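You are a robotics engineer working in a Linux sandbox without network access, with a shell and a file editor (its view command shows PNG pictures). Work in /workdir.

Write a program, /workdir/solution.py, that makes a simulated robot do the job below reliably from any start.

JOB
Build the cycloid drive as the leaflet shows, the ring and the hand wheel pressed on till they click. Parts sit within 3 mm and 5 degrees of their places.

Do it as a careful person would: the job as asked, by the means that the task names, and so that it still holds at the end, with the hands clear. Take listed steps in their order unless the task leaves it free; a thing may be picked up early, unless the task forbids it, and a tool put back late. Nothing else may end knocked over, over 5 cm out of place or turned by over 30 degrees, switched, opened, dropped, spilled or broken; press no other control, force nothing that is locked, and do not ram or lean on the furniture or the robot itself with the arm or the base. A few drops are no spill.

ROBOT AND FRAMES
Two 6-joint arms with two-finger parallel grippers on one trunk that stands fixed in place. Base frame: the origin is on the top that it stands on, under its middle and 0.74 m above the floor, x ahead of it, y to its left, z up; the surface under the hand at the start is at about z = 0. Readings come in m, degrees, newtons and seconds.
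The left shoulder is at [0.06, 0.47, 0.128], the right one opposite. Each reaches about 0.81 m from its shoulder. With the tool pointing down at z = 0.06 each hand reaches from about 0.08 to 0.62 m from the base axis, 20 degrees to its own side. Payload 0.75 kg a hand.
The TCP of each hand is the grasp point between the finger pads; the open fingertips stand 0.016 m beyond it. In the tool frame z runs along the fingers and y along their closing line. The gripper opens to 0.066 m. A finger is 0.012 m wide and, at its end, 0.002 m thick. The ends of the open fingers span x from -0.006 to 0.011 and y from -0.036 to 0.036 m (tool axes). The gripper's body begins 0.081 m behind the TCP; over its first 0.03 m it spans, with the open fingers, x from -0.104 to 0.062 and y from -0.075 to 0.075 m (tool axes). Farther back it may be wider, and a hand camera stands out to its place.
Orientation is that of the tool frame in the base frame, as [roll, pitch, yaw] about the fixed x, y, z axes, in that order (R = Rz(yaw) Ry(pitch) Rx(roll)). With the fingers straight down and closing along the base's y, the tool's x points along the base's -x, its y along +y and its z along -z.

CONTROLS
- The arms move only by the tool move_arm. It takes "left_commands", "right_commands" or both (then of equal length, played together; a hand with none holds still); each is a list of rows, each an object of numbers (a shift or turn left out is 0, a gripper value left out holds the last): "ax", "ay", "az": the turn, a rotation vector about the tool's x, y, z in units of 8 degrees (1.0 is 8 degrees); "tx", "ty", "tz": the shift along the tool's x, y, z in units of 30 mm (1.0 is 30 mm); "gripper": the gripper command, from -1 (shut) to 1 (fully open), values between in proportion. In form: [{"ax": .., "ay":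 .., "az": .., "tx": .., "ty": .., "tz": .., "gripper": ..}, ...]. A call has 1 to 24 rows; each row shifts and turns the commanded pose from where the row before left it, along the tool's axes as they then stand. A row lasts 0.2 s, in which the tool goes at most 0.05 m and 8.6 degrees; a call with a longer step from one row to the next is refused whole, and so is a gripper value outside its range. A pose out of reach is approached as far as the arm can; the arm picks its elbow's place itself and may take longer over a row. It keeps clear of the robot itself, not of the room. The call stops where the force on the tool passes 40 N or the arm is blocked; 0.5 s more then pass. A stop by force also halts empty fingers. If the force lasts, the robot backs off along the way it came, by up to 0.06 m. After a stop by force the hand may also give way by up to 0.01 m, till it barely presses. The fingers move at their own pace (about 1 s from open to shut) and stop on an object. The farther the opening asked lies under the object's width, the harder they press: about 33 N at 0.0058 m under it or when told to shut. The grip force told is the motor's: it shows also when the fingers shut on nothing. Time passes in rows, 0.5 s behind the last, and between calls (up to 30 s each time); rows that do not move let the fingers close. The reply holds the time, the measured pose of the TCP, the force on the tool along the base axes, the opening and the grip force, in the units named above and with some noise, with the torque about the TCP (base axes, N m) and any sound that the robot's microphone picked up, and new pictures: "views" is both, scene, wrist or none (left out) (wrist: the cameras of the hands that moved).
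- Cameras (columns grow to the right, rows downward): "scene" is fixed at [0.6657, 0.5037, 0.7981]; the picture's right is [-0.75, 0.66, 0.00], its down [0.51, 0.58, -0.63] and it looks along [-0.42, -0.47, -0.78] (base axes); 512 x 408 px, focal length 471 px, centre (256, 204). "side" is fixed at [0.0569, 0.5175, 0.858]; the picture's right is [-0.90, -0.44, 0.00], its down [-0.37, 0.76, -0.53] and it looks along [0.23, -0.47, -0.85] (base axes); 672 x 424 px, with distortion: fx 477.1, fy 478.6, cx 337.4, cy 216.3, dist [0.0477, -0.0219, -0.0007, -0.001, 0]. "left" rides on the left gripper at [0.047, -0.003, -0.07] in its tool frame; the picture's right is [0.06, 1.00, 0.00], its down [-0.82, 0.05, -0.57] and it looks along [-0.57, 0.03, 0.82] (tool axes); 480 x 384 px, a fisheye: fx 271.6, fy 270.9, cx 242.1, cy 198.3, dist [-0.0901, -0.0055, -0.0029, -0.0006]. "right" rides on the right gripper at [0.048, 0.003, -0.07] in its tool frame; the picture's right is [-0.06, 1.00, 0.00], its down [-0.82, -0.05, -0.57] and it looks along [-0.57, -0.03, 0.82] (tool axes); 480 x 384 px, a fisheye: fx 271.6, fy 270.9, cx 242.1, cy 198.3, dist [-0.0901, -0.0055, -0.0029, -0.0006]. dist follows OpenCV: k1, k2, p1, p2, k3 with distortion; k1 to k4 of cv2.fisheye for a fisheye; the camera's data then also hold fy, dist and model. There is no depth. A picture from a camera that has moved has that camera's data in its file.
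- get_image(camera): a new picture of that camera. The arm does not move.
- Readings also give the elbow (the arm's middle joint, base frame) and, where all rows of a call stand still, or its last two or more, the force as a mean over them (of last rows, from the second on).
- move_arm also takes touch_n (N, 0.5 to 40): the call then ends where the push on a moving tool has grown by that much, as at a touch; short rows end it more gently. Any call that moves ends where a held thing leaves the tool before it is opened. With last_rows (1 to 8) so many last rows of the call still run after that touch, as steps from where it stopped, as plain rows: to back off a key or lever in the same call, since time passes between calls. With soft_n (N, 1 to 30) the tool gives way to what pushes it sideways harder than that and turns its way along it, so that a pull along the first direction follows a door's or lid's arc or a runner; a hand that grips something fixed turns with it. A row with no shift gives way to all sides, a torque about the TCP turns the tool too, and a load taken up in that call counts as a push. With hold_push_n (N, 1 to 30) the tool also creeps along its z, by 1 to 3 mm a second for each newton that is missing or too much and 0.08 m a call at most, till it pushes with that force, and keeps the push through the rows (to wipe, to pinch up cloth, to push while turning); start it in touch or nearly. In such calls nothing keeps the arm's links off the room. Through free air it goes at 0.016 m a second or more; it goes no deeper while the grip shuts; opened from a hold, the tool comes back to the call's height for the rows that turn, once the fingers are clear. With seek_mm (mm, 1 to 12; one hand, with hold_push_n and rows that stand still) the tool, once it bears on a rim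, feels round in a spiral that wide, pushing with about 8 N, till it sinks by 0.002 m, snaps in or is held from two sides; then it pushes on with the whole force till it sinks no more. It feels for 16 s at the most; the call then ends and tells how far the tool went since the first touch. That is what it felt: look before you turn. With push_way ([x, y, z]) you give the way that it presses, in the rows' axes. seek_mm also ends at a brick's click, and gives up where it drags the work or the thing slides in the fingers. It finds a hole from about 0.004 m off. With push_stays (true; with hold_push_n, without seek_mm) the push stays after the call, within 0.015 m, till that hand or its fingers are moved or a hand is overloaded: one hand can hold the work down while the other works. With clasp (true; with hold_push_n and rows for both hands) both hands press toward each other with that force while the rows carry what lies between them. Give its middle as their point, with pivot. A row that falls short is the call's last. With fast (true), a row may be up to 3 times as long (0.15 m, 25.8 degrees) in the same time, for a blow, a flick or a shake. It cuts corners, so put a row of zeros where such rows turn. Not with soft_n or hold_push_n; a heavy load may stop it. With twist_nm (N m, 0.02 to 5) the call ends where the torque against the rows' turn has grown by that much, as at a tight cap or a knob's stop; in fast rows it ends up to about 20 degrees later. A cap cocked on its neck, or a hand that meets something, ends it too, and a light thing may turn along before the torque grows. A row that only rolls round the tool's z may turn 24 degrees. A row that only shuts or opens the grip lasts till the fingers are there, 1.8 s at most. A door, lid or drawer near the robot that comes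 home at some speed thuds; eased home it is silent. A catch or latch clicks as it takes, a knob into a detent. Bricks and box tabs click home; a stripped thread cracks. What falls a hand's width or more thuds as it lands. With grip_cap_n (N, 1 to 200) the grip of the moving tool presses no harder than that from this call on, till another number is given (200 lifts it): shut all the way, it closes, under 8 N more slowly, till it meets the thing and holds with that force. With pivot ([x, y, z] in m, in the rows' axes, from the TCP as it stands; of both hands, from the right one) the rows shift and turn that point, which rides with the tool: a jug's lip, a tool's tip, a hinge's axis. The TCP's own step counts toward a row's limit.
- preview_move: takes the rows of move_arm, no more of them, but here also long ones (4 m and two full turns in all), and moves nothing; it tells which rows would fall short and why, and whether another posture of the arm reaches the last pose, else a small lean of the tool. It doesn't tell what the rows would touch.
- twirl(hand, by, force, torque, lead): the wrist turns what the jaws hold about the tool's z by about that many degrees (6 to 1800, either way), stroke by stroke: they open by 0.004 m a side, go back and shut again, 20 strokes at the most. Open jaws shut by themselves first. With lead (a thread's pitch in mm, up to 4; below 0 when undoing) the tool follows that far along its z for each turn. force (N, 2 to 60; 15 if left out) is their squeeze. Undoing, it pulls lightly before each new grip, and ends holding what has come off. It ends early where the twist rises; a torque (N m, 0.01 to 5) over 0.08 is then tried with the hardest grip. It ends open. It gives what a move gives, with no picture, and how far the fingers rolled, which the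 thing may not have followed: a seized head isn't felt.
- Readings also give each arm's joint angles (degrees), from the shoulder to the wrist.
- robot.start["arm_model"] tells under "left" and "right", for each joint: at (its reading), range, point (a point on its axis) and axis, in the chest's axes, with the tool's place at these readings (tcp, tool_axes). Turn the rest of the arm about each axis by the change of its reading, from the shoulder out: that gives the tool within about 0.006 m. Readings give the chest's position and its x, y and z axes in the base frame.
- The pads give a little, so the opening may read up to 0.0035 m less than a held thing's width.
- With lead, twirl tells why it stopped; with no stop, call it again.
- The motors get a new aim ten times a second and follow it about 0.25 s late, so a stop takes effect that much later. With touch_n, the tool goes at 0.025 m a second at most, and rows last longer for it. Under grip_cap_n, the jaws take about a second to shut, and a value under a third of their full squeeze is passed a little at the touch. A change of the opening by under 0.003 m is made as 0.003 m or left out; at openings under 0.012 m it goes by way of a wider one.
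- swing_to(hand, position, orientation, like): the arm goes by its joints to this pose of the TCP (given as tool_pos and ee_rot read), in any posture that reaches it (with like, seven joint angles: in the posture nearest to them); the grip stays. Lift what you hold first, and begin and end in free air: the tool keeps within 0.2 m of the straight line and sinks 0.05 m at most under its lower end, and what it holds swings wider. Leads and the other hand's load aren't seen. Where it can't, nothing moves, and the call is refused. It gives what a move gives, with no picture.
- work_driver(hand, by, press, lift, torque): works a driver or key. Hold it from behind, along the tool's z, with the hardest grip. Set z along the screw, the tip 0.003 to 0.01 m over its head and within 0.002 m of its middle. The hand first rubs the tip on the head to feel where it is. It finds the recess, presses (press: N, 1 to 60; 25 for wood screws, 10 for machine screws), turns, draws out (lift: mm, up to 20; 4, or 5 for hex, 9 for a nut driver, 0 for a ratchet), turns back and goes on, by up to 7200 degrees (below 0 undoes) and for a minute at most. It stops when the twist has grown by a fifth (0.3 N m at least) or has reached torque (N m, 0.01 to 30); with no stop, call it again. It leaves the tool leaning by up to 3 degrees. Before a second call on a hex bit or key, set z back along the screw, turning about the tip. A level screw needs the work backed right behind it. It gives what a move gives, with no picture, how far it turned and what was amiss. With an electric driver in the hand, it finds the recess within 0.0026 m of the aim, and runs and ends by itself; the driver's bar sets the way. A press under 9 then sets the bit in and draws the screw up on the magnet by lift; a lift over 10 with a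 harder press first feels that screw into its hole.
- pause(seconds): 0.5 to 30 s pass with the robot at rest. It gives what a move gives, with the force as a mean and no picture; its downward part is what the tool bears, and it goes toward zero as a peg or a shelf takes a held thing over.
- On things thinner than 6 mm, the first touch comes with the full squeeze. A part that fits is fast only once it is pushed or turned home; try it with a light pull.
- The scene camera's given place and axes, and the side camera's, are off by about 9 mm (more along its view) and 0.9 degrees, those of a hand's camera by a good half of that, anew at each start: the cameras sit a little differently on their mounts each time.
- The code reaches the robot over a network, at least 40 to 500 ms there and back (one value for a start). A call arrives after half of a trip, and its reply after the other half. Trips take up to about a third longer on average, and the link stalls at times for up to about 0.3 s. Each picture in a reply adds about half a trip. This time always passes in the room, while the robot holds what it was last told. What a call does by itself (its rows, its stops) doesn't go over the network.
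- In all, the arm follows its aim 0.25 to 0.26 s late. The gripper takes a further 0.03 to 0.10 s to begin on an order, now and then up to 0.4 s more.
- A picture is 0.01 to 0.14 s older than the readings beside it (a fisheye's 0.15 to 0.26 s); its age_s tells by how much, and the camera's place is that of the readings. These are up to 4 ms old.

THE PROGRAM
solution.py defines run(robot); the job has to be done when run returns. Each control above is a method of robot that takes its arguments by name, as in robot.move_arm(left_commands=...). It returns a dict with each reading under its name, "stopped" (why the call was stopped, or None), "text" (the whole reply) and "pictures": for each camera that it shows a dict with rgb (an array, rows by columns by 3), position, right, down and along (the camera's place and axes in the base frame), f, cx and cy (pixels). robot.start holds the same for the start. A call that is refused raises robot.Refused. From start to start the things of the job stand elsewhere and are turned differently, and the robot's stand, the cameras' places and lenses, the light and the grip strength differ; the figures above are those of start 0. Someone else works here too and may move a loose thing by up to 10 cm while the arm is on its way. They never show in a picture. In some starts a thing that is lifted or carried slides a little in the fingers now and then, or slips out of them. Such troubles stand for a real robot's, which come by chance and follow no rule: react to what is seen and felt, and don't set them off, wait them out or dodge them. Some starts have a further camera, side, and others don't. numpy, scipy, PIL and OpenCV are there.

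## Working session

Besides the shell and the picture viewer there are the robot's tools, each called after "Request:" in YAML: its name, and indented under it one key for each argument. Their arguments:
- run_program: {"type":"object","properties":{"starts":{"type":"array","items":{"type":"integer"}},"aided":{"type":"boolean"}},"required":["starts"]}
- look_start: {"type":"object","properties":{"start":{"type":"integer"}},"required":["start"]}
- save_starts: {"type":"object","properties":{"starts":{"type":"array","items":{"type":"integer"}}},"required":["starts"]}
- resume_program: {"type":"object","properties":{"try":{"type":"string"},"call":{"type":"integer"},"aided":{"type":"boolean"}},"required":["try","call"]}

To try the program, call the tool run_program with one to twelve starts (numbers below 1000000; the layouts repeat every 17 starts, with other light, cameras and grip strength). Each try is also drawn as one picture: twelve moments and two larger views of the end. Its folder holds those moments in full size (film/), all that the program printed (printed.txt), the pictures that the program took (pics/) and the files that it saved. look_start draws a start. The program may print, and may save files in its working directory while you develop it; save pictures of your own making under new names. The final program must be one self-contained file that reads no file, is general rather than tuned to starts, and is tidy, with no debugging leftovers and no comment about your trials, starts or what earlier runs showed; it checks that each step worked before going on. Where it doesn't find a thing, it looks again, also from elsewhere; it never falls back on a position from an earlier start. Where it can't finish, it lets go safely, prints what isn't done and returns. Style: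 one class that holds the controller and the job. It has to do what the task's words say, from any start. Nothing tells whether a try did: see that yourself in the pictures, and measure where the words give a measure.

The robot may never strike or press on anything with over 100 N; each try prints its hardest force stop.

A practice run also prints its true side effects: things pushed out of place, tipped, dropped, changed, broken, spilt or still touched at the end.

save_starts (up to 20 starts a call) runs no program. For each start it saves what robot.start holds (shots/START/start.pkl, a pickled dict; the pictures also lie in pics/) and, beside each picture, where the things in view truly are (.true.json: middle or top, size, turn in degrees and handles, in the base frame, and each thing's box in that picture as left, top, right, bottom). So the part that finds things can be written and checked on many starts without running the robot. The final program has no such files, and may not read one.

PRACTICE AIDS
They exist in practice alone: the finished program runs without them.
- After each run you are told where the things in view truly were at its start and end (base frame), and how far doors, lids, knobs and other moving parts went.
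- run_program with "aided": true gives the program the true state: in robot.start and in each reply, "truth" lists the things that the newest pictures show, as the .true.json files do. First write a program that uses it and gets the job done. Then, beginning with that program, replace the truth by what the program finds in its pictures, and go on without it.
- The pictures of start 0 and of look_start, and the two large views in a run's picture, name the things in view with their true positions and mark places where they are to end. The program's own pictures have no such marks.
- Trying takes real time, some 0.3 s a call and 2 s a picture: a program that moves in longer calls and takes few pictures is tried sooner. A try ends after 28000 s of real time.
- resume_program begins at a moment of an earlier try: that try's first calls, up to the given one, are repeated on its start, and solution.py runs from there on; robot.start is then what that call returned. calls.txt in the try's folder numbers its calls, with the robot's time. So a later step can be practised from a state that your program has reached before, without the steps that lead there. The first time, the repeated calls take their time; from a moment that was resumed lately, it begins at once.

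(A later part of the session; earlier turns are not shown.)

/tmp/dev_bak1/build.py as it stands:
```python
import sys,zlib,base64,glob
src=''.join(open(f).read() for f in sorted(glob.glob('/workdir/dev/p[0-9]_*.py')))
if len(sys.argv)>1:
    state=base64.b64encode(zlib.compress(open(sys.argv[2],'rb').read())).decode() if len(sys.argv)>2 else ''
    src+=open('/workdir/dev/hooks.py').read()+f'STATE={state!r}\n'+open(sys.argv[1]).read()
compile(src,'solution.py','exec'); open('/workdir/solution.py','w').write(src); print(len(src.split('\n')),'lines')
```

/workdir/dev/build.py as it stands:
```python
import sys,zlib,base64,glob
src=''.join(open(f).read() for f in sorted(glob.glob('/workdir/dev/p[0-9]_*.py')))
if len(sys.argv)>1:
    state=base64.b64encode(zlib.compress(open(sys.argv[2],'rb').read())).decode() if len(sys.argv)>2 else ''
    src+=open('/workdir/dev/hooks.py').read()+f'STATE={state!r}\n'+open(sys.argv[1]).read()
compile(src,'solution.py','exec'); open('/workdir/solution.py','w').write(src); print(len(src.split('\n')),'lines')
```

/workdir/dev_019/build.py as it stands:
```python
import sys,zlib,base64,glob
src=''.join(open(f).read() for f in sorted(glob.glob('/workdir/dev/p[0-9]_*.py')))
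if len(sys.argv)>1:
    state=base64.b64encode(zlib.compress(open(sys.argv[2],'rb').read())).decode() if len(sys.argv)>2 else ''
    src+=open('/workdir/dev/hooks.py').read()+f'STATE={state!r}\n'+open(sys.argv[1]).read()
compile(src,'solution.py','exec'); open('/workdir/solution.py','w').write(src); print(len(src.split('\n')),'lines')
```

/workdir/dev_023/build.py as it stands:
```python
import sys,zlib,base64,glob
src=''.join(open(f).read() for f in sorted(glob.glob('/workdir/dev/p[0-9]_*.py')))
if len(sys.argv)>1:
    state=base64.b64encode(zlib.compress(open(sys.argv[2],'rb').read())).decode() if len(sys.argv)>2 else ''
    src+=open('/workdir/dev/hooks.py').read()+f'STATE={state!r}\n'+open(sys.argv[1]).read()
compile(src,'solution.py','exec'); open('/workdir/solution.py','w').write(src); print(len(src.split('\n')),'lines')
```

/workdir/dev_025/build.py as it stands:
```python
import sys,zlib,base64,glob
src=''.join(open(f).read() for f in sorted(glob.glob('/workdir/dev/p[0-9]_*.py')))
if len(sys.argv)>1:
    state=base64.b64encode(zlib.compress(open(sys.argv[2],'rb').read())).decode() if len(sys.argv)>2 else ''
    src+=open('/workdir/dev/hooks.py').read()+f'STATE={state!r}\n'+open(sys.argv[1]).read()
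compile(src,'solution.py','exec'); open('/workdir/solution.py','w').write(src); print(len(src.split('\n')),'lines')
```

Request:
run_program:
  starts: [200,201,202,203,204,205,206,207,208,209,210,211]

```text
start 200: the program ran to its end; ended at 1248 s after 693 calls; force stops 0; side effects: none; picture: runs/025_start200/film.png
truly, at the start (base frame, m): drive base middle [0.323, 0.016, 0.018], turned -95.0 degrees; roller middle [0.127, -0.108, 0.009], turned 23.0 degrees; roller middle [0.01, 0.227, 0.009], turned -40.0 degrees; roller middle [0.154, 0.113, 0.009], turned 90.0 degrees; roller middle [0.149, 0.201, 0.009], turned 134.0 degrees; roller middle [0.227, 0.015, 0.009], turned -155.0 degrees; roller middle [0.102, 0.224, 0.009], turned 52.0 degrees; roller middle [0.193, 0.225, 0.009], turned -147.0 degrees; eccentric cam middle [0.153, -0.289, 0.021], turned -66.0 degrees; cam bearing middle [0.129, -0.235, 0.005], turned -129.0 degrees; lobed disc middle [0.229, -0.259, 0.014], turned -83.0 degrees; output flange middle [0.333, -0.251, 0.014], turned -75.0 degrees; pin ring middle [0.331, 0.173, 0.012], turned -94.0 degrees; hand wheel middle [0.309, -0.14, 0.009], turned 21.0 degrees; leaflet middle [0.535, -0.046, 0.133], turned -89.0 degrees; ring rest middle [0.331, 0.173, 0.005], turned -94.0 degrees
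truly, at the end (base frame, m): drive base middle [0.323, 0.016, 0.018], turned -95.0 degrees; roller middle [0.319, -0.029, 0.019], turned 71.0 degrees; roller middle [0.368, 0.022, 0.019], turned -112.0 degrees; roller middle [0.307, 0.058, 0.019], turned 118.0 degrees; roller middle [0.285, -0.009, 0.019], turned 146.0 degrees; roller middle [0.356, -0.015, 0.019], turned -151.0 degrees; roller middle [0.346, 0.055, 0.019], turned 41.0 degrees; roller middle [0.28, 0.03, 0.019], turned -153.0 degrees; eccentric cam middle [0.322, 0.012, 0.031], turned -96.0 degrees; cam bearing middle [0.323, 0.012, 0.015], turned 156.0 degrees; lobed disc middle [0.323, 0.013, 0.015], turned -155.0 degrees; output flange middle [0.325, 0.01, 0.025], turned 25.0 degrees; pin ring middle [0.323, 0.016, 0.031], turned -95.0 degrees; hand wheel middle [0.323, 0.016, 0.049], turned -5.0 degrees; disc rest middle [0.23, -0.259, 0.005], turned -84.0 degrees; ring rest middle [0.33, 0.174, 0.005], turned -94.0 degrees
The drive is built.

start 201: the program ran to its end; ended at 1254 s after 659 calls; force stops 0; side effects: none; picture: runs/025_start201/film.png
truly, at the start (base frame, m): drive base middle [0.338, -0.019, 0.018], turned 99.0 degrees; roller middle [0.153, -0.123, 0.009], turned -90.0 degrees; roller middle [0.198, 0.016, 0.009], turned 172.0 degrees; roller middle [-0.001, 0.266, 0.009], turned 23.0 degrees; roller middle [0.134, 0.211, 0.009], turned 128.0 degrees; roller middle [0.174, 0.063, 0.009], turned -174.0 degrees; roller middle [0.351, 0.099, 0.009], turned -52.0 degrees; roller middle [0.162, 0.282, 0.009], turned 163.0 degrees; eccentric cam middle [0.296, -0.375, 0.021], turned 60.0 degrees; cam bearing middle [0.393, -0.203, 0.005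], turned 177.0 degrees; lobed disc middle [0.293, -0.204, 0.014], turned -90.0 degrees; output flange middle [0.177, -0.059, 0.014], turned -91.0 degrees; pin ring middle [0.263, 0.23, 0.012], turned -120.0 degrees; hand wheel middle [0.141, 0.01, 0.009], turned -76.0 degrees; ring rest middle [0.263, 0.23, 0.005], turned -120.0 degrees; leaflet middle [0.529, 0.013, 0.133], turned -89.0 degrees
truly, at the end (base frame, m): drive base middle [0.287, -0.075, 0.018], turned 99.0 degrees; roller middle [0.312, -0.112, 0.019], turned -81.0 degrees; roller middle [0.274, -0.118, 0.019], turned -129.0 degrees; roller middle [0.245, -0.092, 0.019], turned -25.0 degrees; roller middle [0.28, -0.03, 0.019], turned 137.0 degrees; roller middle [0.332, -0.078, 0.019], turned 155.0 degrees; roller middle [0.317, -0.042, 0.019], turned -73.0 degrees; roller middle [0.247, -0.052, 0.019], turned -127.0 degrees; eccentric cam middle [0.286, -0.071, 0.031], turned 97.0 degrees; cam bearing middle [0.286, -0.071, 0.015], turned -171.0 degrees; lobed disc middle [0.286, -0.072, 0.015], turned -81.0 degrees; output flange middle [0.283, -0.07, 0.025], turned -141.0 degrees; pin ring middle [0.287, -0.075, 0.031], turned -4.0 degrees; hand wheel middle [0.287, -0.075, 0.049], turned -81.0 degrees; ring rest middle [0.264, 0.23, 0.005], turned -120.0 degrees; disc rest middle [0.293, -0.204, 0.005], turned -90.0 degrees
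Trying again: the wheel does not go on.
The drive is built.

start 202: the program ran to its end; ended at 1496 s after 677 calls; force stops 0; side effects: none; picture: runs/025_start202/film.png
truly, at the start (base frame, m): drive base middle [0.398, -0.072, 0.018], turned 91.0 degrees; roller middle [0.175, 0.071, 0.009], turned -87.0 degrees; roller middle [0.073, 0.152, 0.009], turned 145.0 degrees; roller middle [0.265, -0.012, 0.009], turned -162.0 degrees; roller middle [0.257, 0.048, 0.009], turned 51.0 degrees; roller middle [0.356, -0.165, 0.009], turned -141.0 degrees; roller middle [0.061, 0.284, 0.009], turned -179.0 degrees; roller middle [0.288, 0.245, 0.009], turned 108.0 degrees; eccentric cam middle [0.369, -0.231, 0.021], turned 58.0 degrees; cam bearing middle [0.5, -0.23, 0.005], turned -36.0 degrees; lobed disc middle [0.271, -0.253, 0.014], turned -126.0 degrees; output flange middle [0.194, -0.36, 0.014], turned -113.0 degrees; pin ring middle [0.375, 0.085, 0.012], turned -117.0 degrees; hand wheel middle [0.244, -0.072, 0.009], turned -10.0 degrees; ring rest middle [0.375, 0.085, 0.005], turned -117.0 degrees; disc rest middle [0.271, -0.253, 0.005], turned -126.0 degrees
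truly, at the end (base frame, m): drive base middle [0.398, -0.072, 0.018], turned 91.0 degrees; roller middle [0.354, -0.083, 0.019], turned -115.0 degrees; roller middle [0.397, -0.027, 0.019], turned -115.0 degrees; roller middle [0.362, -0.044, 0.019], turned 177.0 degrees; roller middle [0.418, -0.112, 0.019], turned 23.0 degrees; roller middle [0.379, -0.113, 0.019], turned -141.0 degrees; roller middle [0.442, -0.082, 0.019], turned -72.0 degrees; roller middle [0.433, -0.044, 0.019], turned 180.0 degrees; eccentric cam middle [0.398, -0.068, 0.031], turned 91.0 degrees; cam bearing middle [0.398, -0.068, 0.015], turned -16.0 degrees; lobed disc middle [0.398, -0.068, 0.015], turned 150.0 degrees; output flange middle [0.395, -0.078, 0.025], turned -30.0 degrees; pin ring middle [0.398, -0.072, 0.031], turned -115.0 degrees; hand wheel middle [0.398, -0.072, 0.049], turned -90.0 degrees; disc rest middle [0.272, -0.251, 0.005], turned -126.0 degrees; sample spool middle [0.14, 0.705, 0.026], turned 0.0 degrees
The drive is built.

start 203: the program ran to its end; ended at 1184 s after 688 calls; force stops 0; side effects: none; picture: runs/025_start203/film.png
truly, at the start (base frame, m): drive base middle [0.37, 0.055, 0.018], turned -106.0 degrees; roller middle [0.366, 0.159, 0.009], turned 151.0 degrees; roller middle [0.244, -0.001, 0.009], turned -116.0 degrees; roller middle [0.159, 0.292, 0.009], turned 69.0 degrees; roller middle [0.295, 0.225, 0.009], turned -98.0 degrees; roller middle [0.254, 0.316, 0.009], turned 132.0 degrees; roller middle [0.134, 0.22, 0.009], turned 30.0 degrees; roller middle [0.101, 0.075, 0.009], turned -103.0 degrees; eccentric cam middle [0.289, -0.128, 0.021], turned 29.0 degrees; cam bearing middle [0.258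, 0.153, 0.005], turned -14.0 degrees; lobed disc middle [0.387, -0.105, 0.014], turned -67.0 degrees; output flange middle [0.246, -0.265, 0.014], turned -2.0 degrees; pin ring middle [0.396, 0.261, 0.012], turned -94.0 degrees; hand wheel middle [0.209, -0.194, 0.009], turned 130.0 degrees; disc rest middle [0.387, -0.105, 0.005], turned -67.0 degrees; leaflet middle [0.586, 0.045, 0.133], turned -92.0 degrees
truly, at the end (base frame, m): drive base middle [0.37, 0.055, 0.018], turned -106.0 degrees; roller middle [0.396, 0.018, 0.019], turned 175.0 degrees; roller middle [0.363, 0.1, 0.019], turned -51.0 degrees; roller middle [0.415, 0.053, 0.019], turned -50.0 degrees; roller middle [0.4, 0.089, 0.019], turned -99.0 degrees; roller middle [0.33, 0.077, 0.019], turned 116.0 degrees; roller middle [0.328, 0.038, 0.019], turned 43.0 degrees; roller middle [0.358, 0.011, 0.019], turned -4.0 degrees; eccentric cam middle [0.369, 0.051, 0.031], turned -106.0 degrees; cam bearing middle [0.369, 0.052, 0.015], turned -11.0 degrees; lobed disc middle [0.369, 0.052, 0.015], turned -47.0 degrees; output flange middle [0.364, 0.057, 0.025], turned -106.0 degrees; pin ring middle [0.37, 0.055, 0.031], turned -106.0 degrees; hand wheel middle [0.37, 0.055, 0.049], turned -16.0 degrees; ring rest middle [0.395, 0.261, 0.005], turned -94.0 degrees; sample spool middle [0.14, 0.805, 0.026], turned 0.0 degrees
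The drive is built.

start 204: the program ran to its end; ended at 1320 s after 680 calls; force stops 0; side effects: none; picture: runs/025_start204/film.png
truly, at the start (base frame, m): drive base middle [0.311, -0.031, 0.018], turned -90.0 degrees; roller middle [0.201, 0.416, 0.009], turned -153.0 degrees; roller middle [0.407, -0.006, 0.009], turned -19.0 degrees; roller middle [0.372, 0.067, 0.009], turned 159.0 degrees; roller middle [0.167, 0.177, 0.009], turned 124.0 degrees; roller middle [0.516, 0.262, 0.009], turned 80.0 degrees; roller middle [0.3, 0.369, 0.009], turned 10.0 degrees; roller middle [0.266, 0.173, 0.009], turned 79.0 degrees; eccentric cam middle [0.195, -0.019, 0.021], turned -109.0 degrees; cam bearing middle [0.435, -0.204, 0.005], turned 92.0 degrees; lobed disc middle [0.307, -0.164, 0.014], turned -91.0 degrees; output flange middle [0.289, -0.262, 0.014], turned -60.0 degrees; pin ring middle [0.391, 0.237, 0.012], turned -89.0 degrees; hand wheel middle [0.169, -0.104, 0.009], turned -59.0 degrees; disc rest middle [0.307, -0.164, 0.005], turned -91.0 degrees; ring rest middle [0.391, 0.237, 0.005], turned -89.0 degrees
truly, at the end (base frame, m): drive base middle [0.311, -0.031, 0.018], turned -90.0 degrees; roller middle [0.355, -0.021, 0.019], turned 26.0 degrees; roller middle [0.346, -0.059, 0.019], turned -51.0 degrees; roller middle [0.276, -0.059, 0.019], turned 157.0 degrees; roller middle [0.292, 0.01, 0.019], turned 123.0 degrees; roller middle [0.311, -0.076, 0.019], turned 41.0 degrees; roller middle [0.267, -0.02, 0.019], turned -24.0 degrees; roller middle [0.331, 0.01, 0.019], turned 32.0 degrees; eccentric cam middle [0.311, -0.035, 0.031], turned -90.0 degrees; lobed disc middle [0.311, -0.034, 0.015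], turned -91.0 degrees; output flange middle [0.304, -0.031, 0.025], turned -90.0 degrees; pin ring middle [0.311, -0.031, 0.031], turned -90.0 degrees; hand wheel middle [0.311, -0.031, 0.049], turned -92.0 degrees; ring rest middle [0.391, 0.238, 0.005], turned -89.0 degrees; disc rest middle [0.308, -0.162, 0.005], turned -91.0 degrees
The drive is built.

start 205: the program ran to its end; ended at 1667 s after 731 calls; force stops 0; side effects: none; picture: runs/025_start205/film.png
truly, at the start (base frame, m): drive base middle [0.278, -0.018, 0.018], turned 51.0 degrees; roller middle [0.109, -0.188, 0.009], turned 3.0 degrees; roller middle [0.347, 0.108, 0.009], turned -60.0 degrees; roller middle [0.081, -0.118, 0.009], turned -47.0 degrees; roller middle [0.257, 0.309, 0.009], turned -53.0 degrees; roller middle [0.122, 0.142, 0.009], turned -126.0 degrees; roller middle [0.04, 0.304, 0.009], turned 176.0 degrees; roller middle [-0.025, 0.327, 0.009], turned -63.0 degrees; eccentric cam middle [0.355, -0.241, 0.021], turned 163.0 degrees; cam bearing middle [0.115, 0.064, 0.005], turned -158.0 degrees; lobed disc middle [0.224, -0.196, 0.014], turned -108.0 degrees; output flange middle [-0.051, -0.3, 0.014], turned 45.0 degrees; pin ring middle [0.233, 0.194, 0.012], turned -86.0 degrees; hand wheel middle [0.147, -0.014, 0.009], turned 117.0 degrees; leaflet middle [0.488, -0.081, 0.133], turned -90.0 degrees; ring rest middle [0.233, 0.194, 0.005], turned -86.0 degrees
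truly, at the end (base frame, m): drive base middle [0.281, -0.068, 0.018], turned 50.0 degrees; roller middle [0.27, -0.112, 0.019], turned -17.0 degrees; roller middle [0.31, -0.034, 0.019], turned -44.0 degrees; roller middle [0.272, -0.024, 0.019], turned -70.0 degrees; roller middle [0.241, -0.048, 0.019], turned -87.0 degrees; roller middle [0.24, -0.087, 0.019], turned -118.0 degrees; roller middle [0.309, -0.104, 0.019], turned 80.0 degrees; roller middle [0.326, -0.069, 0.019], turned -76.0 degrees; eccentric cam middle [0.283, -0.066, 0.031], turned 59.0 degrees; cam bearing middle [0.283, -0.066, 0.015], turned -173.0 degrees; lobed disc middle [0.283, -0.065, 0.015], turned -70.0 degrees; output flange middle [0.287, -0.073, 0.025], turned 51.0 degrees; pin ring middle [0.281, -0.068, 0.031], turned -104.0 degrees; hand wheel middle [0.281, -0.069, 0.049], turned 97.0 degrees; disc rest middle [0.223, -0.197, 0.005], turned -108.0 degrees; ring rest middle [0.233, 0.194, 0.005], turned -86.0 degrees
Trying again: the base is not where it was.
The drive is built.

start 206: the program ran to its end; ended at 1556 s after 716 calls; force stops 0; side effects: none; picture: runs/025_start206/film.png
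truly, at the start (base frame, m): drive base middle [0.378, -0.01, 0.018], turned -36.0 degrees; roller middle [0.181, -0.08, 0.009], turned -13.0 degrees; roller middle [0.235, -0.103, 0.009], turned -65.0 degrees; roller middle [0.219, 0.2, 0.009], turned 37.0 degrees; roller middle [0.468, 0.3, 0.009], turned 107.0 degrees; roller middle [0.168, -0.119, 0.009], turned -37.0 degrees; roller middle [0.103, 0.001, 0.009], turned 142.0 degrees; roller middle [0.175, 0.131, 0.009], turned 127.0 degrees; eccentric cam middle [0.225, -0.021, 0.021], turned -43.0 degrees; cam bearing middle [0.341, -0.289, 0.005], turned 69.0 degrees; lobed disc middle [0.359, -0.167, 0.014], turned -59.0 degrees; output flange middle [0.244, -0.305, 0.014], turned -85.0 degrees; pin ring middle [0.338, 0.172, 0.012], turned -71.0 degrees; hand wheel middle [0.428, -0.384, 0.009], turned -154.0 degrees; ring rest middle [0.338, 0.172, 0.005], turned -71.0 degrees; disc rest middle [0.359, -0.167, 0.005], turned -59.0 degrees
truly, at the end (base frame, m): drive base middle [0.378, -0.01, 0.018], turned -36.0 degrees; roller middle [0.38, -0.055, 0.019], turned -21.0 degrees; roller middle [0.344, -0.039, 0.019], turned -69.0 degrees; roller middle [0.357, 0.03, 0.019], turned 41.0 degrees; roller middle [0.396, 0.032, 0.019], turned -180.0 degrees; roller middle [0.415, -0.037, 0.019], turned -133.0 degrees; roller middle [0.422, 0.002, 0.019], turned 23.0 degrees; roller middle [0.334, -0.001, 0.019], turned 170.0 degrees; eccentric cam middle [0.381, -0.012, 0.031], turned -39.0 degrees; cam bearing middle [0.381, -0.012, 0.015], turned 93.0 degrees; lobed disc middle [0.381, -0.012, 0.015], turned 83.0 degrees; output flange middle [0.385, -0.01, 0.025], turned 85.0 degrees; pin ring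 middle [0.378, -0.01, 0.031], turned 67.0 degrees; hand wheel middle [0.378, -0.01, 0.049], turned -80.0 degrees; ring rest middle [0.338, 0.172, 0.005], turned -71.0 degrees; disc rest middle [0.36, -0.166, 0.005], turned -59.0 degrees
The drive is built.

start 207: the program ran to its end; ended at 1219 s after 653 calls; force stops 0; side effects: none; picture: runs/025_start207/film.png
truly, at the start (base frame, m): drive base middle [0.362, 0.028, 0.018], turned 151.0 degrees; roller middle [0.274, 0.213, 0.009], turned 157.0 degrees; roller middle [0.26, 0.274, 0.009], turned 173.0 degrees; roller middle [0.252, -0.025, 0.009], turned -173.0 degrees; roller middle [0.0, 0.077, 0.009], turned -74.0 degrees; roller middle [0.315, -0.087, 0.009], turned -9.0 degrees; roller middle [0.219, -0.114, 0.009], turned 52.0 degrees; roller middle [0.255, 0.363, 0.009], turned 121.0 degrees; eccentric cam middle [0.166, -0.315, 0.021], turned 84.0 degrees; cam bearing middle [0.155, 0.089, 0.005], turned -89.0 degrees; lobed disc middle [0.325, -0.174, 0.014], turned -93.0 degrees; output flange middle [0.345, -0.28, 0.014], turned 76.0 degrees; pin ring middle [0.399, 0.242, 0.012], turned -95.0 degrees; hand wheel middle [0.13, -0.084, 0.009], turned -48.0 degrees; disc rest middle [0.325, -0.174, 0.005], turned -93.0 degrees; ring rest middle [0.399, 0.242, 0.005], turned -95.0 degrees
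truly, at the end (base frame, m): drive base middle [0.362, 0.028, 0.018], turned 151.0 degrees; roller middle [0.321, 0.011, 0.019], turned 147.0 degrees; roller middle [0.355, 0.073, 0.019], turned 167.0 degrees; roller middle [0.393, 0.061, 0.019], turned -163.0 degrees; roller middle [0.408, 0.025, 0.019], turned -34.0 degrees; roller middle [0.389, -0.009, 0.019], turned 112.0 degrees; roller middle [0.35, -0.016, 0.019], turned 31.0 degrees; eccentric cam middle [0.36, 0.03, 0.031], turned 142.0 degrees; cam bearing middle [0.359, 0.03, 0.015], turned -69.0 degrees; lobed disc middle [0.36, 0.03, 0.015], turned -89.0 degrees; output flange middle [0.366, 0.034, 0.025], turned 149.0 degrees; pin ring middle [0.362, 0.028, 0.031], turned -106.0 degrees; hand wheel middle [0.362, 0.028, 0.049], turned -30.0 degrees; ring rest middle [0.398, 0.243, 0.005], turned -95.0 degrees; disc rest middle [0.325, -0.175, 0.005], turned -93.0 degrees
The drive is built.

start 208: the program ran to its end; ended at 1386 s after 666 calls; force stops 0; side effects: none; picture: runs/025_start208/film.png
truly, at the start (base frame, m): drive base middle [0.305, -0.044, 0.018], turned -92.0 degrees; roller middle [0.147, 0.016, 0.009], turned 165.0 degrees; roller middle [0.4, 0.064, 0.009], turned -36.0 degrees; roller middle [0.184, 0.208, 0.009], turned 169.0 degrees; roller middle [0.435, 0.261, 0.009], turned -14.0 degrees; roller middle [0.154, -0.097, 0.009], turned 79.0 degrees; roller middle [0.118, 0.232, 0.009], turned -105.0 degrees; roller middle [0.002, 0.207, 0.009], turned 141.0 degrees; eccentric cam middle [0.19, -0.047, 0.021], turned -172.0 degrees; cam bearing middle [0.266, -0.383, 0.005], turned 34.0 degrees; lobed disc middle [0.341, -0.18, 0.014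], turned -111.0 degrees; output flange middle [0.12, -0.205, 0.014], turned -114.0 degrees; pin ring middle [0.273, 0.147, 0.012], turned -90.0 degrees; hand wheel middle [0.298, -0.29, 0.009], turned -55.0 degrees; ring rest middle [0.273, 0.147, 0.005], turned -90.0 degrees; disc rest middle [0.341, -0.18, 0.005], turned -111.0 degrees
truly, at the end (base frame, m): drive base middle [0.305, -0.044, 0.018], turned -92.0 degrees; roller middle [0.261, -0.032, 0.019], turned 63.0 degrees; roller middle [0.303, -0.089, 0.019], turned -45.0 degrees; roller middle [0.287, -0.002, 0.019], turned 177.0 degrees; roller middle [0.339, -0.073, 0.019], turned -45.0 degrees; roller middle [0.268, -0.07, 0.019], turned 57.0 degrees; roller middle [0.349, -0.035, 0.019], turned -16.0 degrees; roller middle [0.326, -0.004, 0.019], turned -164.0 degrees; eccentric cam middle [0.305, -0.047, 0.031], turned -90.0 degrees; cam bearing middle [0.305, -0.047, 0.015], turned 71.0 degrees; lobed disc middle [0.305, -0.047, 0.015], turned -92.0 degrees; output flange middle [0.298, -0.044, 0.025], turned -92.0 degrees; pin ring middle [0.305, -0.044, 0.031], turned -40.0 degrees; hand wheel middle [0.305, -0.044, 0.049], turned -47.0 degrees; disc rest middle [0.341, -0.181, 0.005], turned -111.0 degrees; ring rest middle [0.273, 0.147, 0.005], turned -90.0 degrees
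The drive is built.

start 209: the program ran to its end; ended at 1231 s after 650 calls; force stops 0; side effects: none; picture: runs/025_start209/film.png
truly, at the start (base frame, m): drive base middle [0.223, 0.058, 0.018], turned 86.0 degrees; roller middle [0.329, 0.066, 0.009], turned 170.0 degrees; roller middle [0.16, 0.206, 0.009], turned -66.0 degrees; roller middle [0.058, 0.06, 0.009], turned -34.0 degrees; roller middle [0.205, 0.231, 0.009], turned -78.0 degrees; roller middle [0.1, 0.025, 0.009], turned -68.0 degrees; roller middle [0.367, 0.098, 0.009], turned 84.0 degrees; roller middle [0.215, -0.043, 0.009], turned 95.0 degrees; eccentric cam middle [0.022, -0.104, 0.021], turned 168.0 degrees; cam bearing middle [0.359, -0.206, 0.005], turned 79.0 degrees; lobed disc middle [0.31, -0.092, 0.014], turned -122.0 degrees; output flange middle [0.142, -0.084, 0.014], turned 127.0 degrees; pin ring middle [0.316, 0.203, 0.012], turned -94.0 degrees; hand wheel middle [0.217, -0.178, 0.009], turned -102.0 degrees; disc rest middle [0.31, -0.092, 0.005], turned -122.0 degrees; ring rest middle [0.316, 0.203, 0.005], turned -94.0 degrees
truly, at the end (base frame, m): drive base middle [0.223, 0.058, 0.018], turned 86.0 degrees; roller middle [0.226, 0.104, 0.019], turned 158.0 degrees; roller middle [0.19, 0.089, 0.019], turned -71.0 degrees; roller middle [0.24, 0.016, 0.019], turned -13.0 degrees; roller middle [0.26, 0.084, 0.019], turned -82.0 degrees; roller middle [0.178, 0.051, 0.019], turned -62.0 degrees; roller middle [0.266, 0.045, 0.019], turned 70.0 degrees; roller middle [0.201, 0.019, 0.019], turned 90.0 degrees; eccentric cam middle [0.223, 0.062, 0.031], turned 87.0 degrees; cam bearing middle [0.223, 0.062, 0.015], turned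 114.0 degrees; lobed disc middle [0.223, 0.062, 0.015], turned -33.0 degrees; output flange middle [0.23, 0.059, 0.025], turned 89.0 degrees; pin ring middle [0.223, 0.058, 0.031], turned -119.0 degrees; hand wheel middle [0.223, 0.059, 0.049], turned -138.0 degrees; ring rest middle [0.316, 0.203, 0.005], turned -94.0 degrees; sample spool middle [0.09, 0.755, 0.026], turned 0.0 degrees
The drive is built.

start 210: the program ran to its end; ended at 1410 s after 793 calls; force stops 0; side effects: none; picture: runs/025_start210/film.png
truly, at the start (base frame, m): drive base middle [0.242, 0.017, 0.018], turned -170.0 degrees; roller middle [0.35, 0.308, 0.009], turned 133.0 degrees; roller middle [0.396, 0.268, 0.009], turned 162.0 degrees; roller middle [0.063, 0.1, 0.009], turned 73.0 degrees; roller middle [0.4, -0.051, 0.009], turned -110.0 degrees; roller middle [0.124, -0.067, 0.009], turned 73.0 degrees; roller middle [0.433, -0.119, 0.009], turned 22.0 degrees; roller middle [0.244, 0.135, 0.009], turned 73.0 degrees; eccentric cam middle [0.153, -0.365, 0.021], turned -102.0 degrees; cam bearing middle [0.351, -0.062, 0.005], turned -59.0 degrees; lobed disc middle [0.21, -0.223, 0.014], turned -79.0 degrees; output flange middle [0.343, -0.373, 0.014], turned 48.0 degrees; pin ring middle [0.398, 0.138, 0.012], turned -93.0 degrees; hand wheel middle [0.229, -0.132, 0.009], turned -134.0 degrees; ring rest middle [0.398, 0.138, 0.005], turned -93.0 degrees; disc rest middle [0.21, -0.223, 0.005], turned -79.0 degrees
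truly, at the end (base frame, m): drive base middle [0.241, 0.017, 0.018], turned -170.0 degrees; roller middle [0.22, -0.023, 0.019], turned 95.0 degrees; roller middle [0.285, 0.004, 0.019], turned 131.0 degrees; roller middle [0.197, 0.009, 0.019], turned 87.0 degrees; roller middle [0.208, 0.047, 0.019], turned -90.0 degrees; roller middle [0.259, -0.025, 0.019], turned 92.0 degrees; roller middle [0.244, 0.062, 0.019], turned 51.0 degrees; roller middle [0.278, 0.043, 0.019], turned 72.0 degrees; eccentric cam middle [0.238, 0.016, 0.031], turned -167.0 degrees; cam bearing middle [0.238, 0.016, 0.015], turned -37.0 degrees; lobed disc middle [0.238, 0.016, 0.015], turned -51.0 degrees; output flange middle [0.248, 0.014, 0.025], turned 69.0 degrees; pin ring middle [0.241, 0.017, 0.031], turned -68.0 degrees; hand wheel middle [0.241, 0.017, 0.049], turned -170.0 degrees; disc rest middle [0.21, -0.223, 0.005], turned -79.0 degrees; sample spool middle [0.14, 0.705, 0.026], turned 0.0 degrees
Trying again: the left arm was stopped: stopped in row 5 (left hand): the held thing left the tool; the commanded pose is now the measured one.
Trying again: the wheel does not go on.
The drive is built.

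start 211: the program ran to its end; ended at 1308 s after 737 calls; force stops 0; side effects: none; picture: runs/025_start211/film.png
truly, at the start (base frame, m): drive base middle [0.291, 0.091, 0.018], turned -77.0 degrees; roller middle [0.324, 0.378, 0.009], turned -138.0 degrees; roller middle [0.271, 0.211, 0.009], turned 27.0 degrees; roller middle [0.411, 0.034, 0.009], turned -37.0 degrees; roller middle [0.114, 0.024, 0.009], turned -24.0 degrees; roller middle [0.405, 0.142, 0.009], turned 4.0 degrees; roller middle [0.135, 0.108, 0.009], turned 100.0 degrees; roller middle [0.231, 0.211, 0.009], turned -5.0 degrees; eccentric cam middle [0.209, -0.281, 0.021], turned 95.0 degrees; cam bearing middle [0.341, -0.29, 0.005], turned -145.0 degrees; lobed disc middle [0.198, -0.075, 0.014], turned -101.0 degrees; output flange middle [0.164, -0.177, 0.014], turned 80.0 degrees; pin ring middle [0.416, 0.251, 0.012], turned -89.0 degrees; hand wheel middle [0.363, -0.186, 0.009], turned 126.0 degrees; ring rest middle [0.416, 0.251, 0.005], turned -89.0 degrees; disc rest middle [0.198, -0.075, 0.005], turned -101.0 degrees
truly, at the end (base frame, m): drive base middle [0.291, 0.091, 0.018], turned -77.0 degrees; roller middle [0.331, 0.071, 0.019], turned -175.0 degrees; roller middle [0.3, 0.135, 0.019], turned 21.0 degrees; roller middle [0.263, 0.055, 0.019], turned -54.0 degrees; roller middle [0.245, 0.09, 0.019], turned -1.0 degrees; roller middle [0.301, 0.047, 0.019], turned -14.0 degrees; roller middle [0.262, 0.126, 0.019], turned 123.0 degrees; roller middle [0.331, 0.11, 0.019], turned -3.0 degrees; eccentric cam middle [0.292, 0.087, 0.031], turned -75.0 degrees; cam bearing middle [0.292, 0.087, 0.015], turned 18.0 degrees; lobed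 disc middle [0.291, 0.087, 0.015], turned -136.0 degrees; output flange middle [0.284, 0.089, 0.025], turned -74.0 degrees; pin ring middle [0.291, 0.091, 0.031], turned -77.0 degrees; hand wheel middle [0.291, 0.09, 0.049], turned -165.0 degrees; ring rest middle [0.416, 0.251, 0.005], turned -89.0 degrees
Trying again: the left arm was stopped: stopped in row 8 (left hand): the held thing left the tool; the commanded pose is now the measured one.
The drive is built.
```

```bash
cd /workdir; ls runs/025_start207 | head; ls runs/025_start207/pics | wc -l; ls runs/025_start207/pics | tail -5; sed -n '500,653p' runs/025_start207/calls.txt | cut -c1-110 | awk '{printf "%s | ", $0} END{print ""}' | cut -c1-5000
```

```text
calls.txt
film
film.png
pics
printed.txt
solution.py
320
686_left.png
704_left.json
704_left.png
708_left.json
708_left.png
500 943.2 s move_arm | 501 947.4 s move_arm | 502 948.3 s swing_to | 503 949.2 s move_arm | 504 954.1 s move_arm | 505 955.0 s swing_to | 506 960.5 s move_arm | 507 961.3 s swing_to | 508 962.2 s move_arm | 509 964.0 s move_arm | 510 966.0 s move_arm | 511 966.9 s move_arm | 512 970.3 s move_arm | 513 971.8 s move_arm | 514 973.5 s move_arm | 515 974.9 s move_arm | 516 975.8 s move_arm | 517 977.2 s move_arm | 518 978.1 s move_arm | 519 980.8 s move_arm | 520 985.5 s move_arm | 521 986.3 s swing_to | 522 987.2 s move_arm | 523 988.9 s move_arm | 524 990.3 s move_arm | 525 991.2 s move_arm | 526 992.9 s move_arm | 527 994.4 s move_arm | 528 995.8 s move_arm | 529 997.3 s move_arm | 530 1000.2 s move_arm | 531 1001.6 s move_arm | 532 1002.7 s move_arm | 533 1005.2 s move_arm | 534 1006.4 s move_arm | 535 1007.3 s move_arm | 536 1013.1 s move_arm | 537 1014.1 s move_arm | 538 1015.0 s swing_to | 539 1015.9 s move_arm | 540 1021.0 s move_arm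 | 541 1021.9 s swing_to | 542 1024.8 s move_arm | 543 1025.6 s swing_to | 544 1026.5 s move_arm | 545 1028.3 s move_arm | 546 1030.4 s move_arm | 547 1031.2 s move_arm | 548 1032.9 s move_arm | 549 1036.2 s move_arm | 550 1037.6 s move_arm | 551 1039.1 s move_arm | 552 1040.0 s move_arm | 553 1041.2 s move_arm | 554 1042.1 s move_arm | 555 1044.6 s move_arm | 556 1048.3 s move_arm | 557 1049.2 s swing_to | 558 1050.0 s move_arm | 559 1052.0 s move_arm | 560 1052.8 s move_arm | 561 1054.5 s move_arm | 562 1056.0 s move_arm | 563 1059.3 s move_arm | 564 1061.7 s move_arm | 565 1063.4 s move_arm | 566 1064.9 s move_arm | 567 1065.9 s move_arm | 568 1068.4 s move_arm | 569 1069.9 s move_arm | 570 1070.7 s move_arm | 571 1075.1 s move_arm | 572 1076.0 s swing_to | 573 1076.8 s move_arm | 574 1082.3 s move_arm | 575 1083.2 s swing_to | 576 1084.0 s move_arm | 577 1086.1 s move_arm | 578 1087.8 s move_arm | 579 1089.2 s move_arm | 580 1090.3 s move_arm | 581 1092.4 s move_arm | 582 1093.2 s move_arm | 583 1095.7 s move_arm | 584 1096.6 s move_arm | 585 1099.5 s move_arm | 586 1100.3 s move_arm | 587 1103.6 s move_arm | 588 1104.4 s move_arm | 589 1105.9 s move_arm | 590 1107.0 s move_arm | 591 1109.4 s move_arm | 592 1110.5 s move_arm | 593 1111.4 s move_arm | 594 1116.7 s move_arm | 595 1117.6 s swing_to | 596 1118.5 s move_arm | 597 1121.9 s move_arm | 598 1122.8 s swing_to | 599 1123.6 s move_arm | 600 1125.0 s move_arm | 601 1126.6 s move_arm | 602 1127.5 s move_arm | 603 1129.2 s move_arm | 604 1132.6 s move_arm | 605 1134.1 s move_arm | 606 1135.5 s move_arm | 607 1136.4 s move_arm | 608 1137.8 s move_arm | 609 1138.7 s move_arm | 610 1141.3 s move_arm | 611 1146.6 s move_arm | 612 1147.4 s swing_to | 613 1148.3 s move_arm | 614 1150.0 s move_arm | 615 1151.5 s move_arm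 | 616 1152.3 s move_arm | 617 1154.0 s move_arm | 618 1157.4 s move_arm | 619 1159.0 s move_arm | 620 1160.5 s move_arm | 621 1161.6 s move_arm | 622 1164.0 s move_arm | 623 1165.1 s move_arm | 624 1166.0 s move_arm | 625 1168.7 s move_arm | 626 1169.5 s swing_to | 627 1170.4 s move_arm | 628 1175.3 s move_arm | 629 1176.2 s swing_to | 630 1177.0 s move_arm | 631 1178.9 s move_arm | 632 1180.4 s move_arm | 633 1182.0 s move_arm | 634 1183.7 s move_arm | 635 1185.2 s move_arm | 636 1186.8 s move_arm | 637 1188.2 s move_arm | 638 1190.3 s move_arm | 639 1192.5 s move_arm | 640 1193.3 s move_arm | 641 1195.8 s move_arm | 642 1196.7 s move_arm | 643 1199.6 s move_arm | 644 1200.4 s move_arm | 645 1201.9 s move_arm | 646 1204.3 s move_arm | 647 1205.8 s move_arm | 648 1206.7 s move_arm | 649 1211.2 s move_arm | 650 1212.1 s swing_to | 651 1213.0 s move_arm | 652 1217.9 s move_arm | 653 1218.8 s swing_to | 
```

```bash
cd /workdir; cat > dev/strip.py <<'EOF'
import sys,glob,cv2,numpy as np
run,a,b=sys.argv[1],int(sys.argv[2]),int(sys.argv[3]); w=int(sys.argv[4]) if len(sys.argv)>4 else 200; cols=int(sys.argv[5]) if len(sys.argv)>5 else 8
ims=[]
for f in sorted(glob.glob(f'/workdir/runs/{run}/pics/*.png')):
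    n=int(f.split('/')[-1].split('_')[0])
    if a<=n<=b:
        im=cv2.imread(f)[:, 48:432] if 'left' in f or 'right' in f else cv2.imread(f); im=cv2.resize(im,(w,w),interpolation=cv2.INTER_AREA); cv2.putText(im,f.split('/')[-1][:5],(2,14),0,0.5,(0,0,255),2); ims.append(im)
while len(ims)%cols: ims.append(np.zeros_like(ims[0]))
cv2.imwrite('/workdir/dev/g.png',np.vstack([np.hstack(ims[i:i+cols]) for i in range(0,len(ims),cols)])); print(len(ims))
EOF
python3 dev/strip.py 025_start207 480 720 190 8; cat runs/025_start207/pics/704_left.json | head -c 600
```

```text
48
{"position": [0.4, 0.0561, 0.195], "right": [0.5368, -0.8437, -0.0008], "down": [-0.6801, -0.4334, 0.5912], "along": [-0.4992, -0.3169, -0.8064], "f": 271.6, "cx": 242.1, "cy": 198.3, "fy": 270.9, "dist": [-0.0901, -0.0055, -0.0029, -0.0006], "model": "fisheye", "age_s": 0.191}
```

View /workdir/dev/g.png

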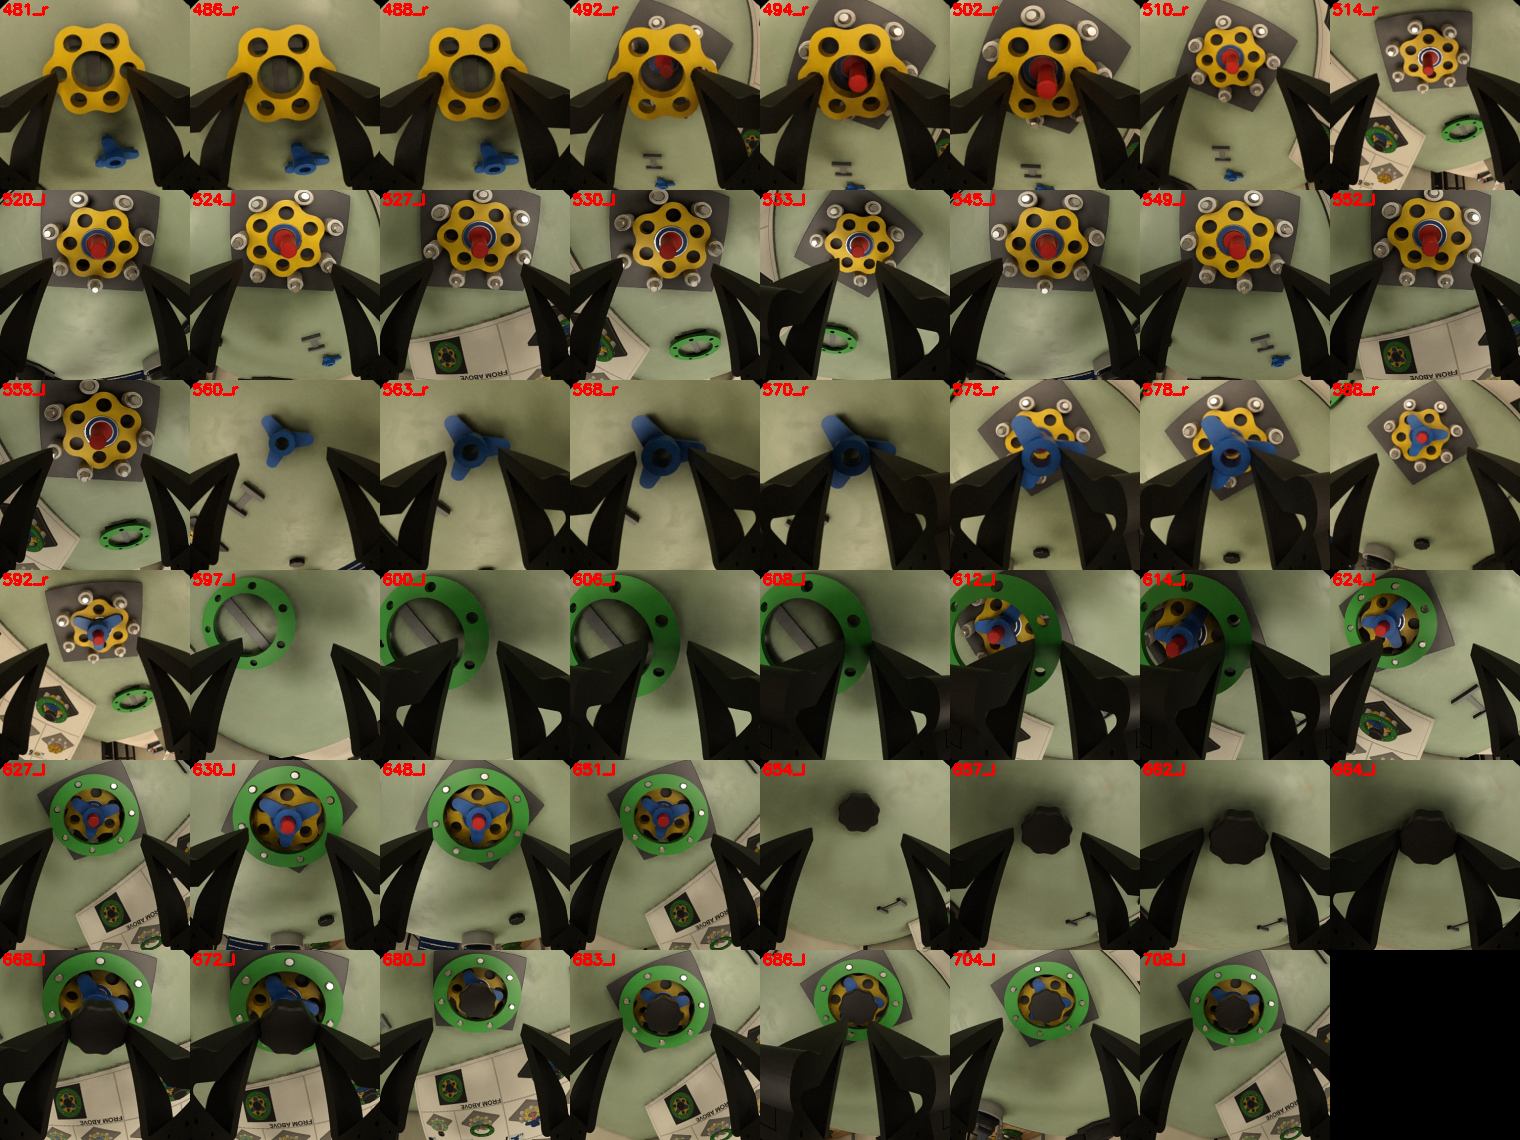

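```bash
cd /workdir; cat > dev/probe.py <<'EOF'
def run(robot):
    r=robot.get_image(camera='scene')
    print([(t['name'],t['yaw'],t['tilt'],t['foot_top_z'][0]) for t in r['truth'] if t['name'] in('drive base','eccentric cam','output flange','hand wheel','lobed disc')])
EOF
cp dev/probe.py solution.py
```

```text
(no output)
```

Request:
resume_program:
  try: "025_start207"
  call: 503
  aided: true

```text
start 207: the program ran to its end; ended at 950 s after 1 calls; force stops 0; side effects: none; picture: runs/026_start207/film.png
truly, at the start (base frame, m): drive base middle [0.362, 0.028, 0.018], turned 151.0 degrees; roller middle [0.274, 0.213, 0.009], turned 157.0 degrees; roller middle [0.26, 0.274, 0.009], turned 173.0 degrees; roller middle [0.252, -0.025, 0.009], turned -173.0 degrees; roller middle [0.0, 0.077, 0.009], turned -74.0 degrees; roller middle [0.315, -0.087, 0.009], turned -9.0 degrees; roller middle [0.219, -0.114, 0.009], turned 52.0 degrees; roller middle [0.255, 0.363, 0.009], turned 121.0 degrees; eccentric cam middle [0.166, -0.315, 0.021], turned 84.0 degrees; cam bearing middle [0.155, 0.089, 0.005], turned -89.0 degrees; lobed disc middle [0.325, -0.174, 0.014], turned -93.0 degrees; output flange middle [0.345, -0.28, 0.014], turned 76.0 degrees; pin ring middle [0.399, 0.242, 0.012], turned -95.0 degrees; hand wheel middle [0.13, -0.084, 0.009], turned -48.0 degrees; disc rest middle [0.325, -0.174, 0.005], turned -93.0 degrees; ring rest middle [0.399, 0.242, 0.005], turned -95.0 degrees
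truly, at the end (base frame, m): drive base middle [0.362, 0.028, 0.018], turned 151.0 degrees; roller middle [0.321, 0.011, 0.019], turned 147.0 degrees; roller middle [0.355, 0.073, 0.019], turned 167.0 degrees; roller middle [0.393, 0.061, 0.019], turned -163.0 degrees; roller middle [0.408, 0.025, 0.019], turned -34.0 degrees; roller middle [0.389, -0.009, 0.019], turned 112.0 degrees; roller middle [0.35, -0.016, 0.019], turned 31.0 degrees; roller middle [0.323, 0.05, 0.019], turned 76.0 degrees; eccentric cam middle [0.36, 0.03, 0.031], turned 150.0 degrees; cam bearing middle [0.36, 0.03, 0.015], turned -69.0 degrees; lobed disc middle [0.359, 0.03, 0.015], turned -89.0 degrees; output flange middle [0.345, -0.28, 0.014], turned 76.0 degrees; pin ring middle [0.399, 0.242, 0.012], turned -95.0 degrees; hand wheel middle [0.13, -0.084, 0.009], turned -48.0 degrees; leaflet middle [0.581, -0.001, 0.133], turned -91.0 degrees; ring rest middle [0.399, 0.242, 0.005], turned -95.0 degrees
[('drive base', 151.0, 0, 0.0), ('eccentric cam', 150.0, 0, 0.01), ('lobed disc', -89.0, 0, 0.01), ('output flange', 76.0, 0, 0.0), ('hand wheel', -48.0, 0, 0.0)]
```

Request:
resume_program:
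  try: "025_start207"
  call: 539
  aided: true

```text
start 207: the program ran to its end; ended at 1016 s after 1 calls; force stops 0; side effects: none; picture: runs/027_start207/film.png
truly, at the start (base frame, m): drive base middle [0.362, 0.028, 0.018], turned 151.0 degrees; roller middle [0.274, 0.213, 0.009], turned 157.0 degrees; roller middle [0.26, 0.274, 0.009], turned 173.0 degrees; roller middle [0.252, -0.025, 0.009], turned -173.0 degrees; roller middle [0.0, 0.077, 0.009], turned -74.0 degrees; roller middle [0.315, -0.087, 0.009], turned -9.0 degrees; roller middle [0.219, -0.114, 0.009], turned 52.0 degrees; roller middle [0.255, 0.363, 0.009], turned 121.0 degrees; eccentric cam middle [0.166, -0.315, 0.021], turned 84.0 degrees; cam bearing middle [0.155, 0.089, 0.005], turned -89.0 degrees; lobed disc middle [0.325, -0.174, 0.014], turned -93.0 degrees; output flange middle [0.345, -0.28, 0.014], turned 76.0 degrees; pin ring middle [0.399, 0.242, 0.012], turned -95.0 degrees; hand wheel middle [0.13, -0.084, 0.009], turned -48.0 degrees; disc rest middle [0.325, -0.174, 0.005], turned -93.0 degrees; ring rest middle [0.399, 0.242, 0.005], turned -95.0 degrees
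truly, at the end (base frame, m): drive base middle [0.362, 0.028, 0.018], turned 151.0 degrees; roller middle [0.321, 0.011, 0.019], turned 147.0 degrees; roller middle [0.355, 0.073, 0.019], turned 167.0 degrees; roller middle [0.393, 0.061, 0.019], turned -163.0 degrees; roller middle [0.408, 0.025, 0.019], turned -34.0 degrees; roller middle [0.389, -0.009, 0.019], turned 112.0 degrees; roller middle [0.35, -0.016, 0.019], turned 31.0 degrees; roller middle [0.323, 0.05, 0.019], turned 76.0 degrees; eccentric cam middle [0.36, 0.03, 0.031], turned 143.0 degrees; cam bearing middle [0.36, 0.03, 0.015], turned -69.0 degrees; lobed disc middle [0.36, 0.03, 0.015], turned -89.0 degrees; output flange middle [0.366, 0.033, 0.025], turned 149.0 degrees; pin ring middle [0.399, 0.242, 0.012], turned -95.0 degrees; hand wheel middle [0.13, -0.084, 0.009], turned -48.0 degrees; disc rest middle [0.325, -0.175, 0.005], turned -93.0 degrees; leaflet middle [0.581, -0.001, 0.133], turned -91.0 degrees
[('drive base', 151.0, 0, 0.0), ('eccentric cam', 143.0, 0, 0.01), ('lobed disc', -89.0, 0, 0.01), ('output flange', 149.0, 0, 0.011), ('hand wheel', -48.0, 0, 0.0)]
```

Request:
resume_program:
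  try: "025_start207"
  call: 627
  aided: true

```text
start 207: the program ran to its end; ended at 1171 s after 1 calls; force stops 0; side effects: none; picture: runs/028_start207/film.png
truly, at the start (base frame, m): drive base middle [0.362, 0.028, 0.018], turned 151.0 degrees; roller middle [0.274, 0.213, 0.009], turned 157.0 degrees; roller middle [0.26, 0.274, 0.009], turned 173.0 degrees; roller middle [0.252, -0.025, 0.009], turned -173.0 degrees; roller middle [0.0, 0.077, 0.009], turned -74.0 degrees; roller middle [0.315, -0.087, 0.009], turned -9.0 degrees; roller middle [0.219, -0.114, 0.009], turned 52.0 degrees; roller middle [0.255, 0.363, 0.009], turned 121.0 degrees; eccentric cam middle [0.166, -0.315, 0.021], turned 84.0 degrees; cam bearing middle [0.155, 0.089, 0.005], turned -89.0 degrees; lobed disc middle [0.325, -0.174, 0.014], turned -93.0 degrees; output flange middle [0.345, -0.28, 0.014], turned 76.0 degrees; pin ring middle [0.399, 0.242, 0.012], turned -95.0 degrees; hand wheel middle [0.13, -0.084, 0.009], turned -48.0 degrees; disc rest middle [0.325, -0.174, 0.005], turned -93.0 degrees; ring rest middle [0.399, 0.242, 0.005], turned -95.0 degrees
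truly, at the end (base frame, m): drive base middle [0.362, 0.028, 0.018], turned 151.0 degrees; roller middle [0.321, 0.011, 0.019], turned 147.0 degrees; roller middle [0.355, 0.073, 0.019], turned 167.0 degrees; roller middle [0.393, 0.061, 0.019], turned -163.0 degrees; roller middle [0.408, 0.025, 0.019], turned -34.0 degrees; roller middle [0.389, -0.009, 0.019], turned 112.0 degrees; roller middle [0.35, -0.016, 0.019], turned 31.0 degrees; roller middle [0.323, 0.05, 0.019], turned 76.0 degrees; eccentric cam middle [0.359, 0.03, 0.031], turned 142.0 degrees; cam bearing middle [0.359, 0.03, 0.015], turned -69.0 degrees; lobed disc middle [0.36, 0.03, 0.015], turned -89.0 degrees; output flange middle [0.365, 0.034, 0.025], turned 149.0 degrees; pin ring middle [0.362, 0.028, 0.031], turned -106.0 degrees; hand wheel middle [0.362, 0.028, 0.05], turned -29.0 degrees; leaflet middle [0.581, -0.001, 0.133], turned -91.0 degrees; ring rest middle [0.398, 0.243, 0.005], turned -95.0 degrees
[('drive base', 151.0, 0, 0.0), ('eccentric cam', 142.0, 0, 0.01), ('lobed disc', -89.0, 0, 0.01), ('output flange', 149.0, 0, 0.011), ('hand wheel', -29.0, 0, 0.041)]
```

```bash
cd /workdir; python3 dev/build.py
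```

```text
1912 lines
```

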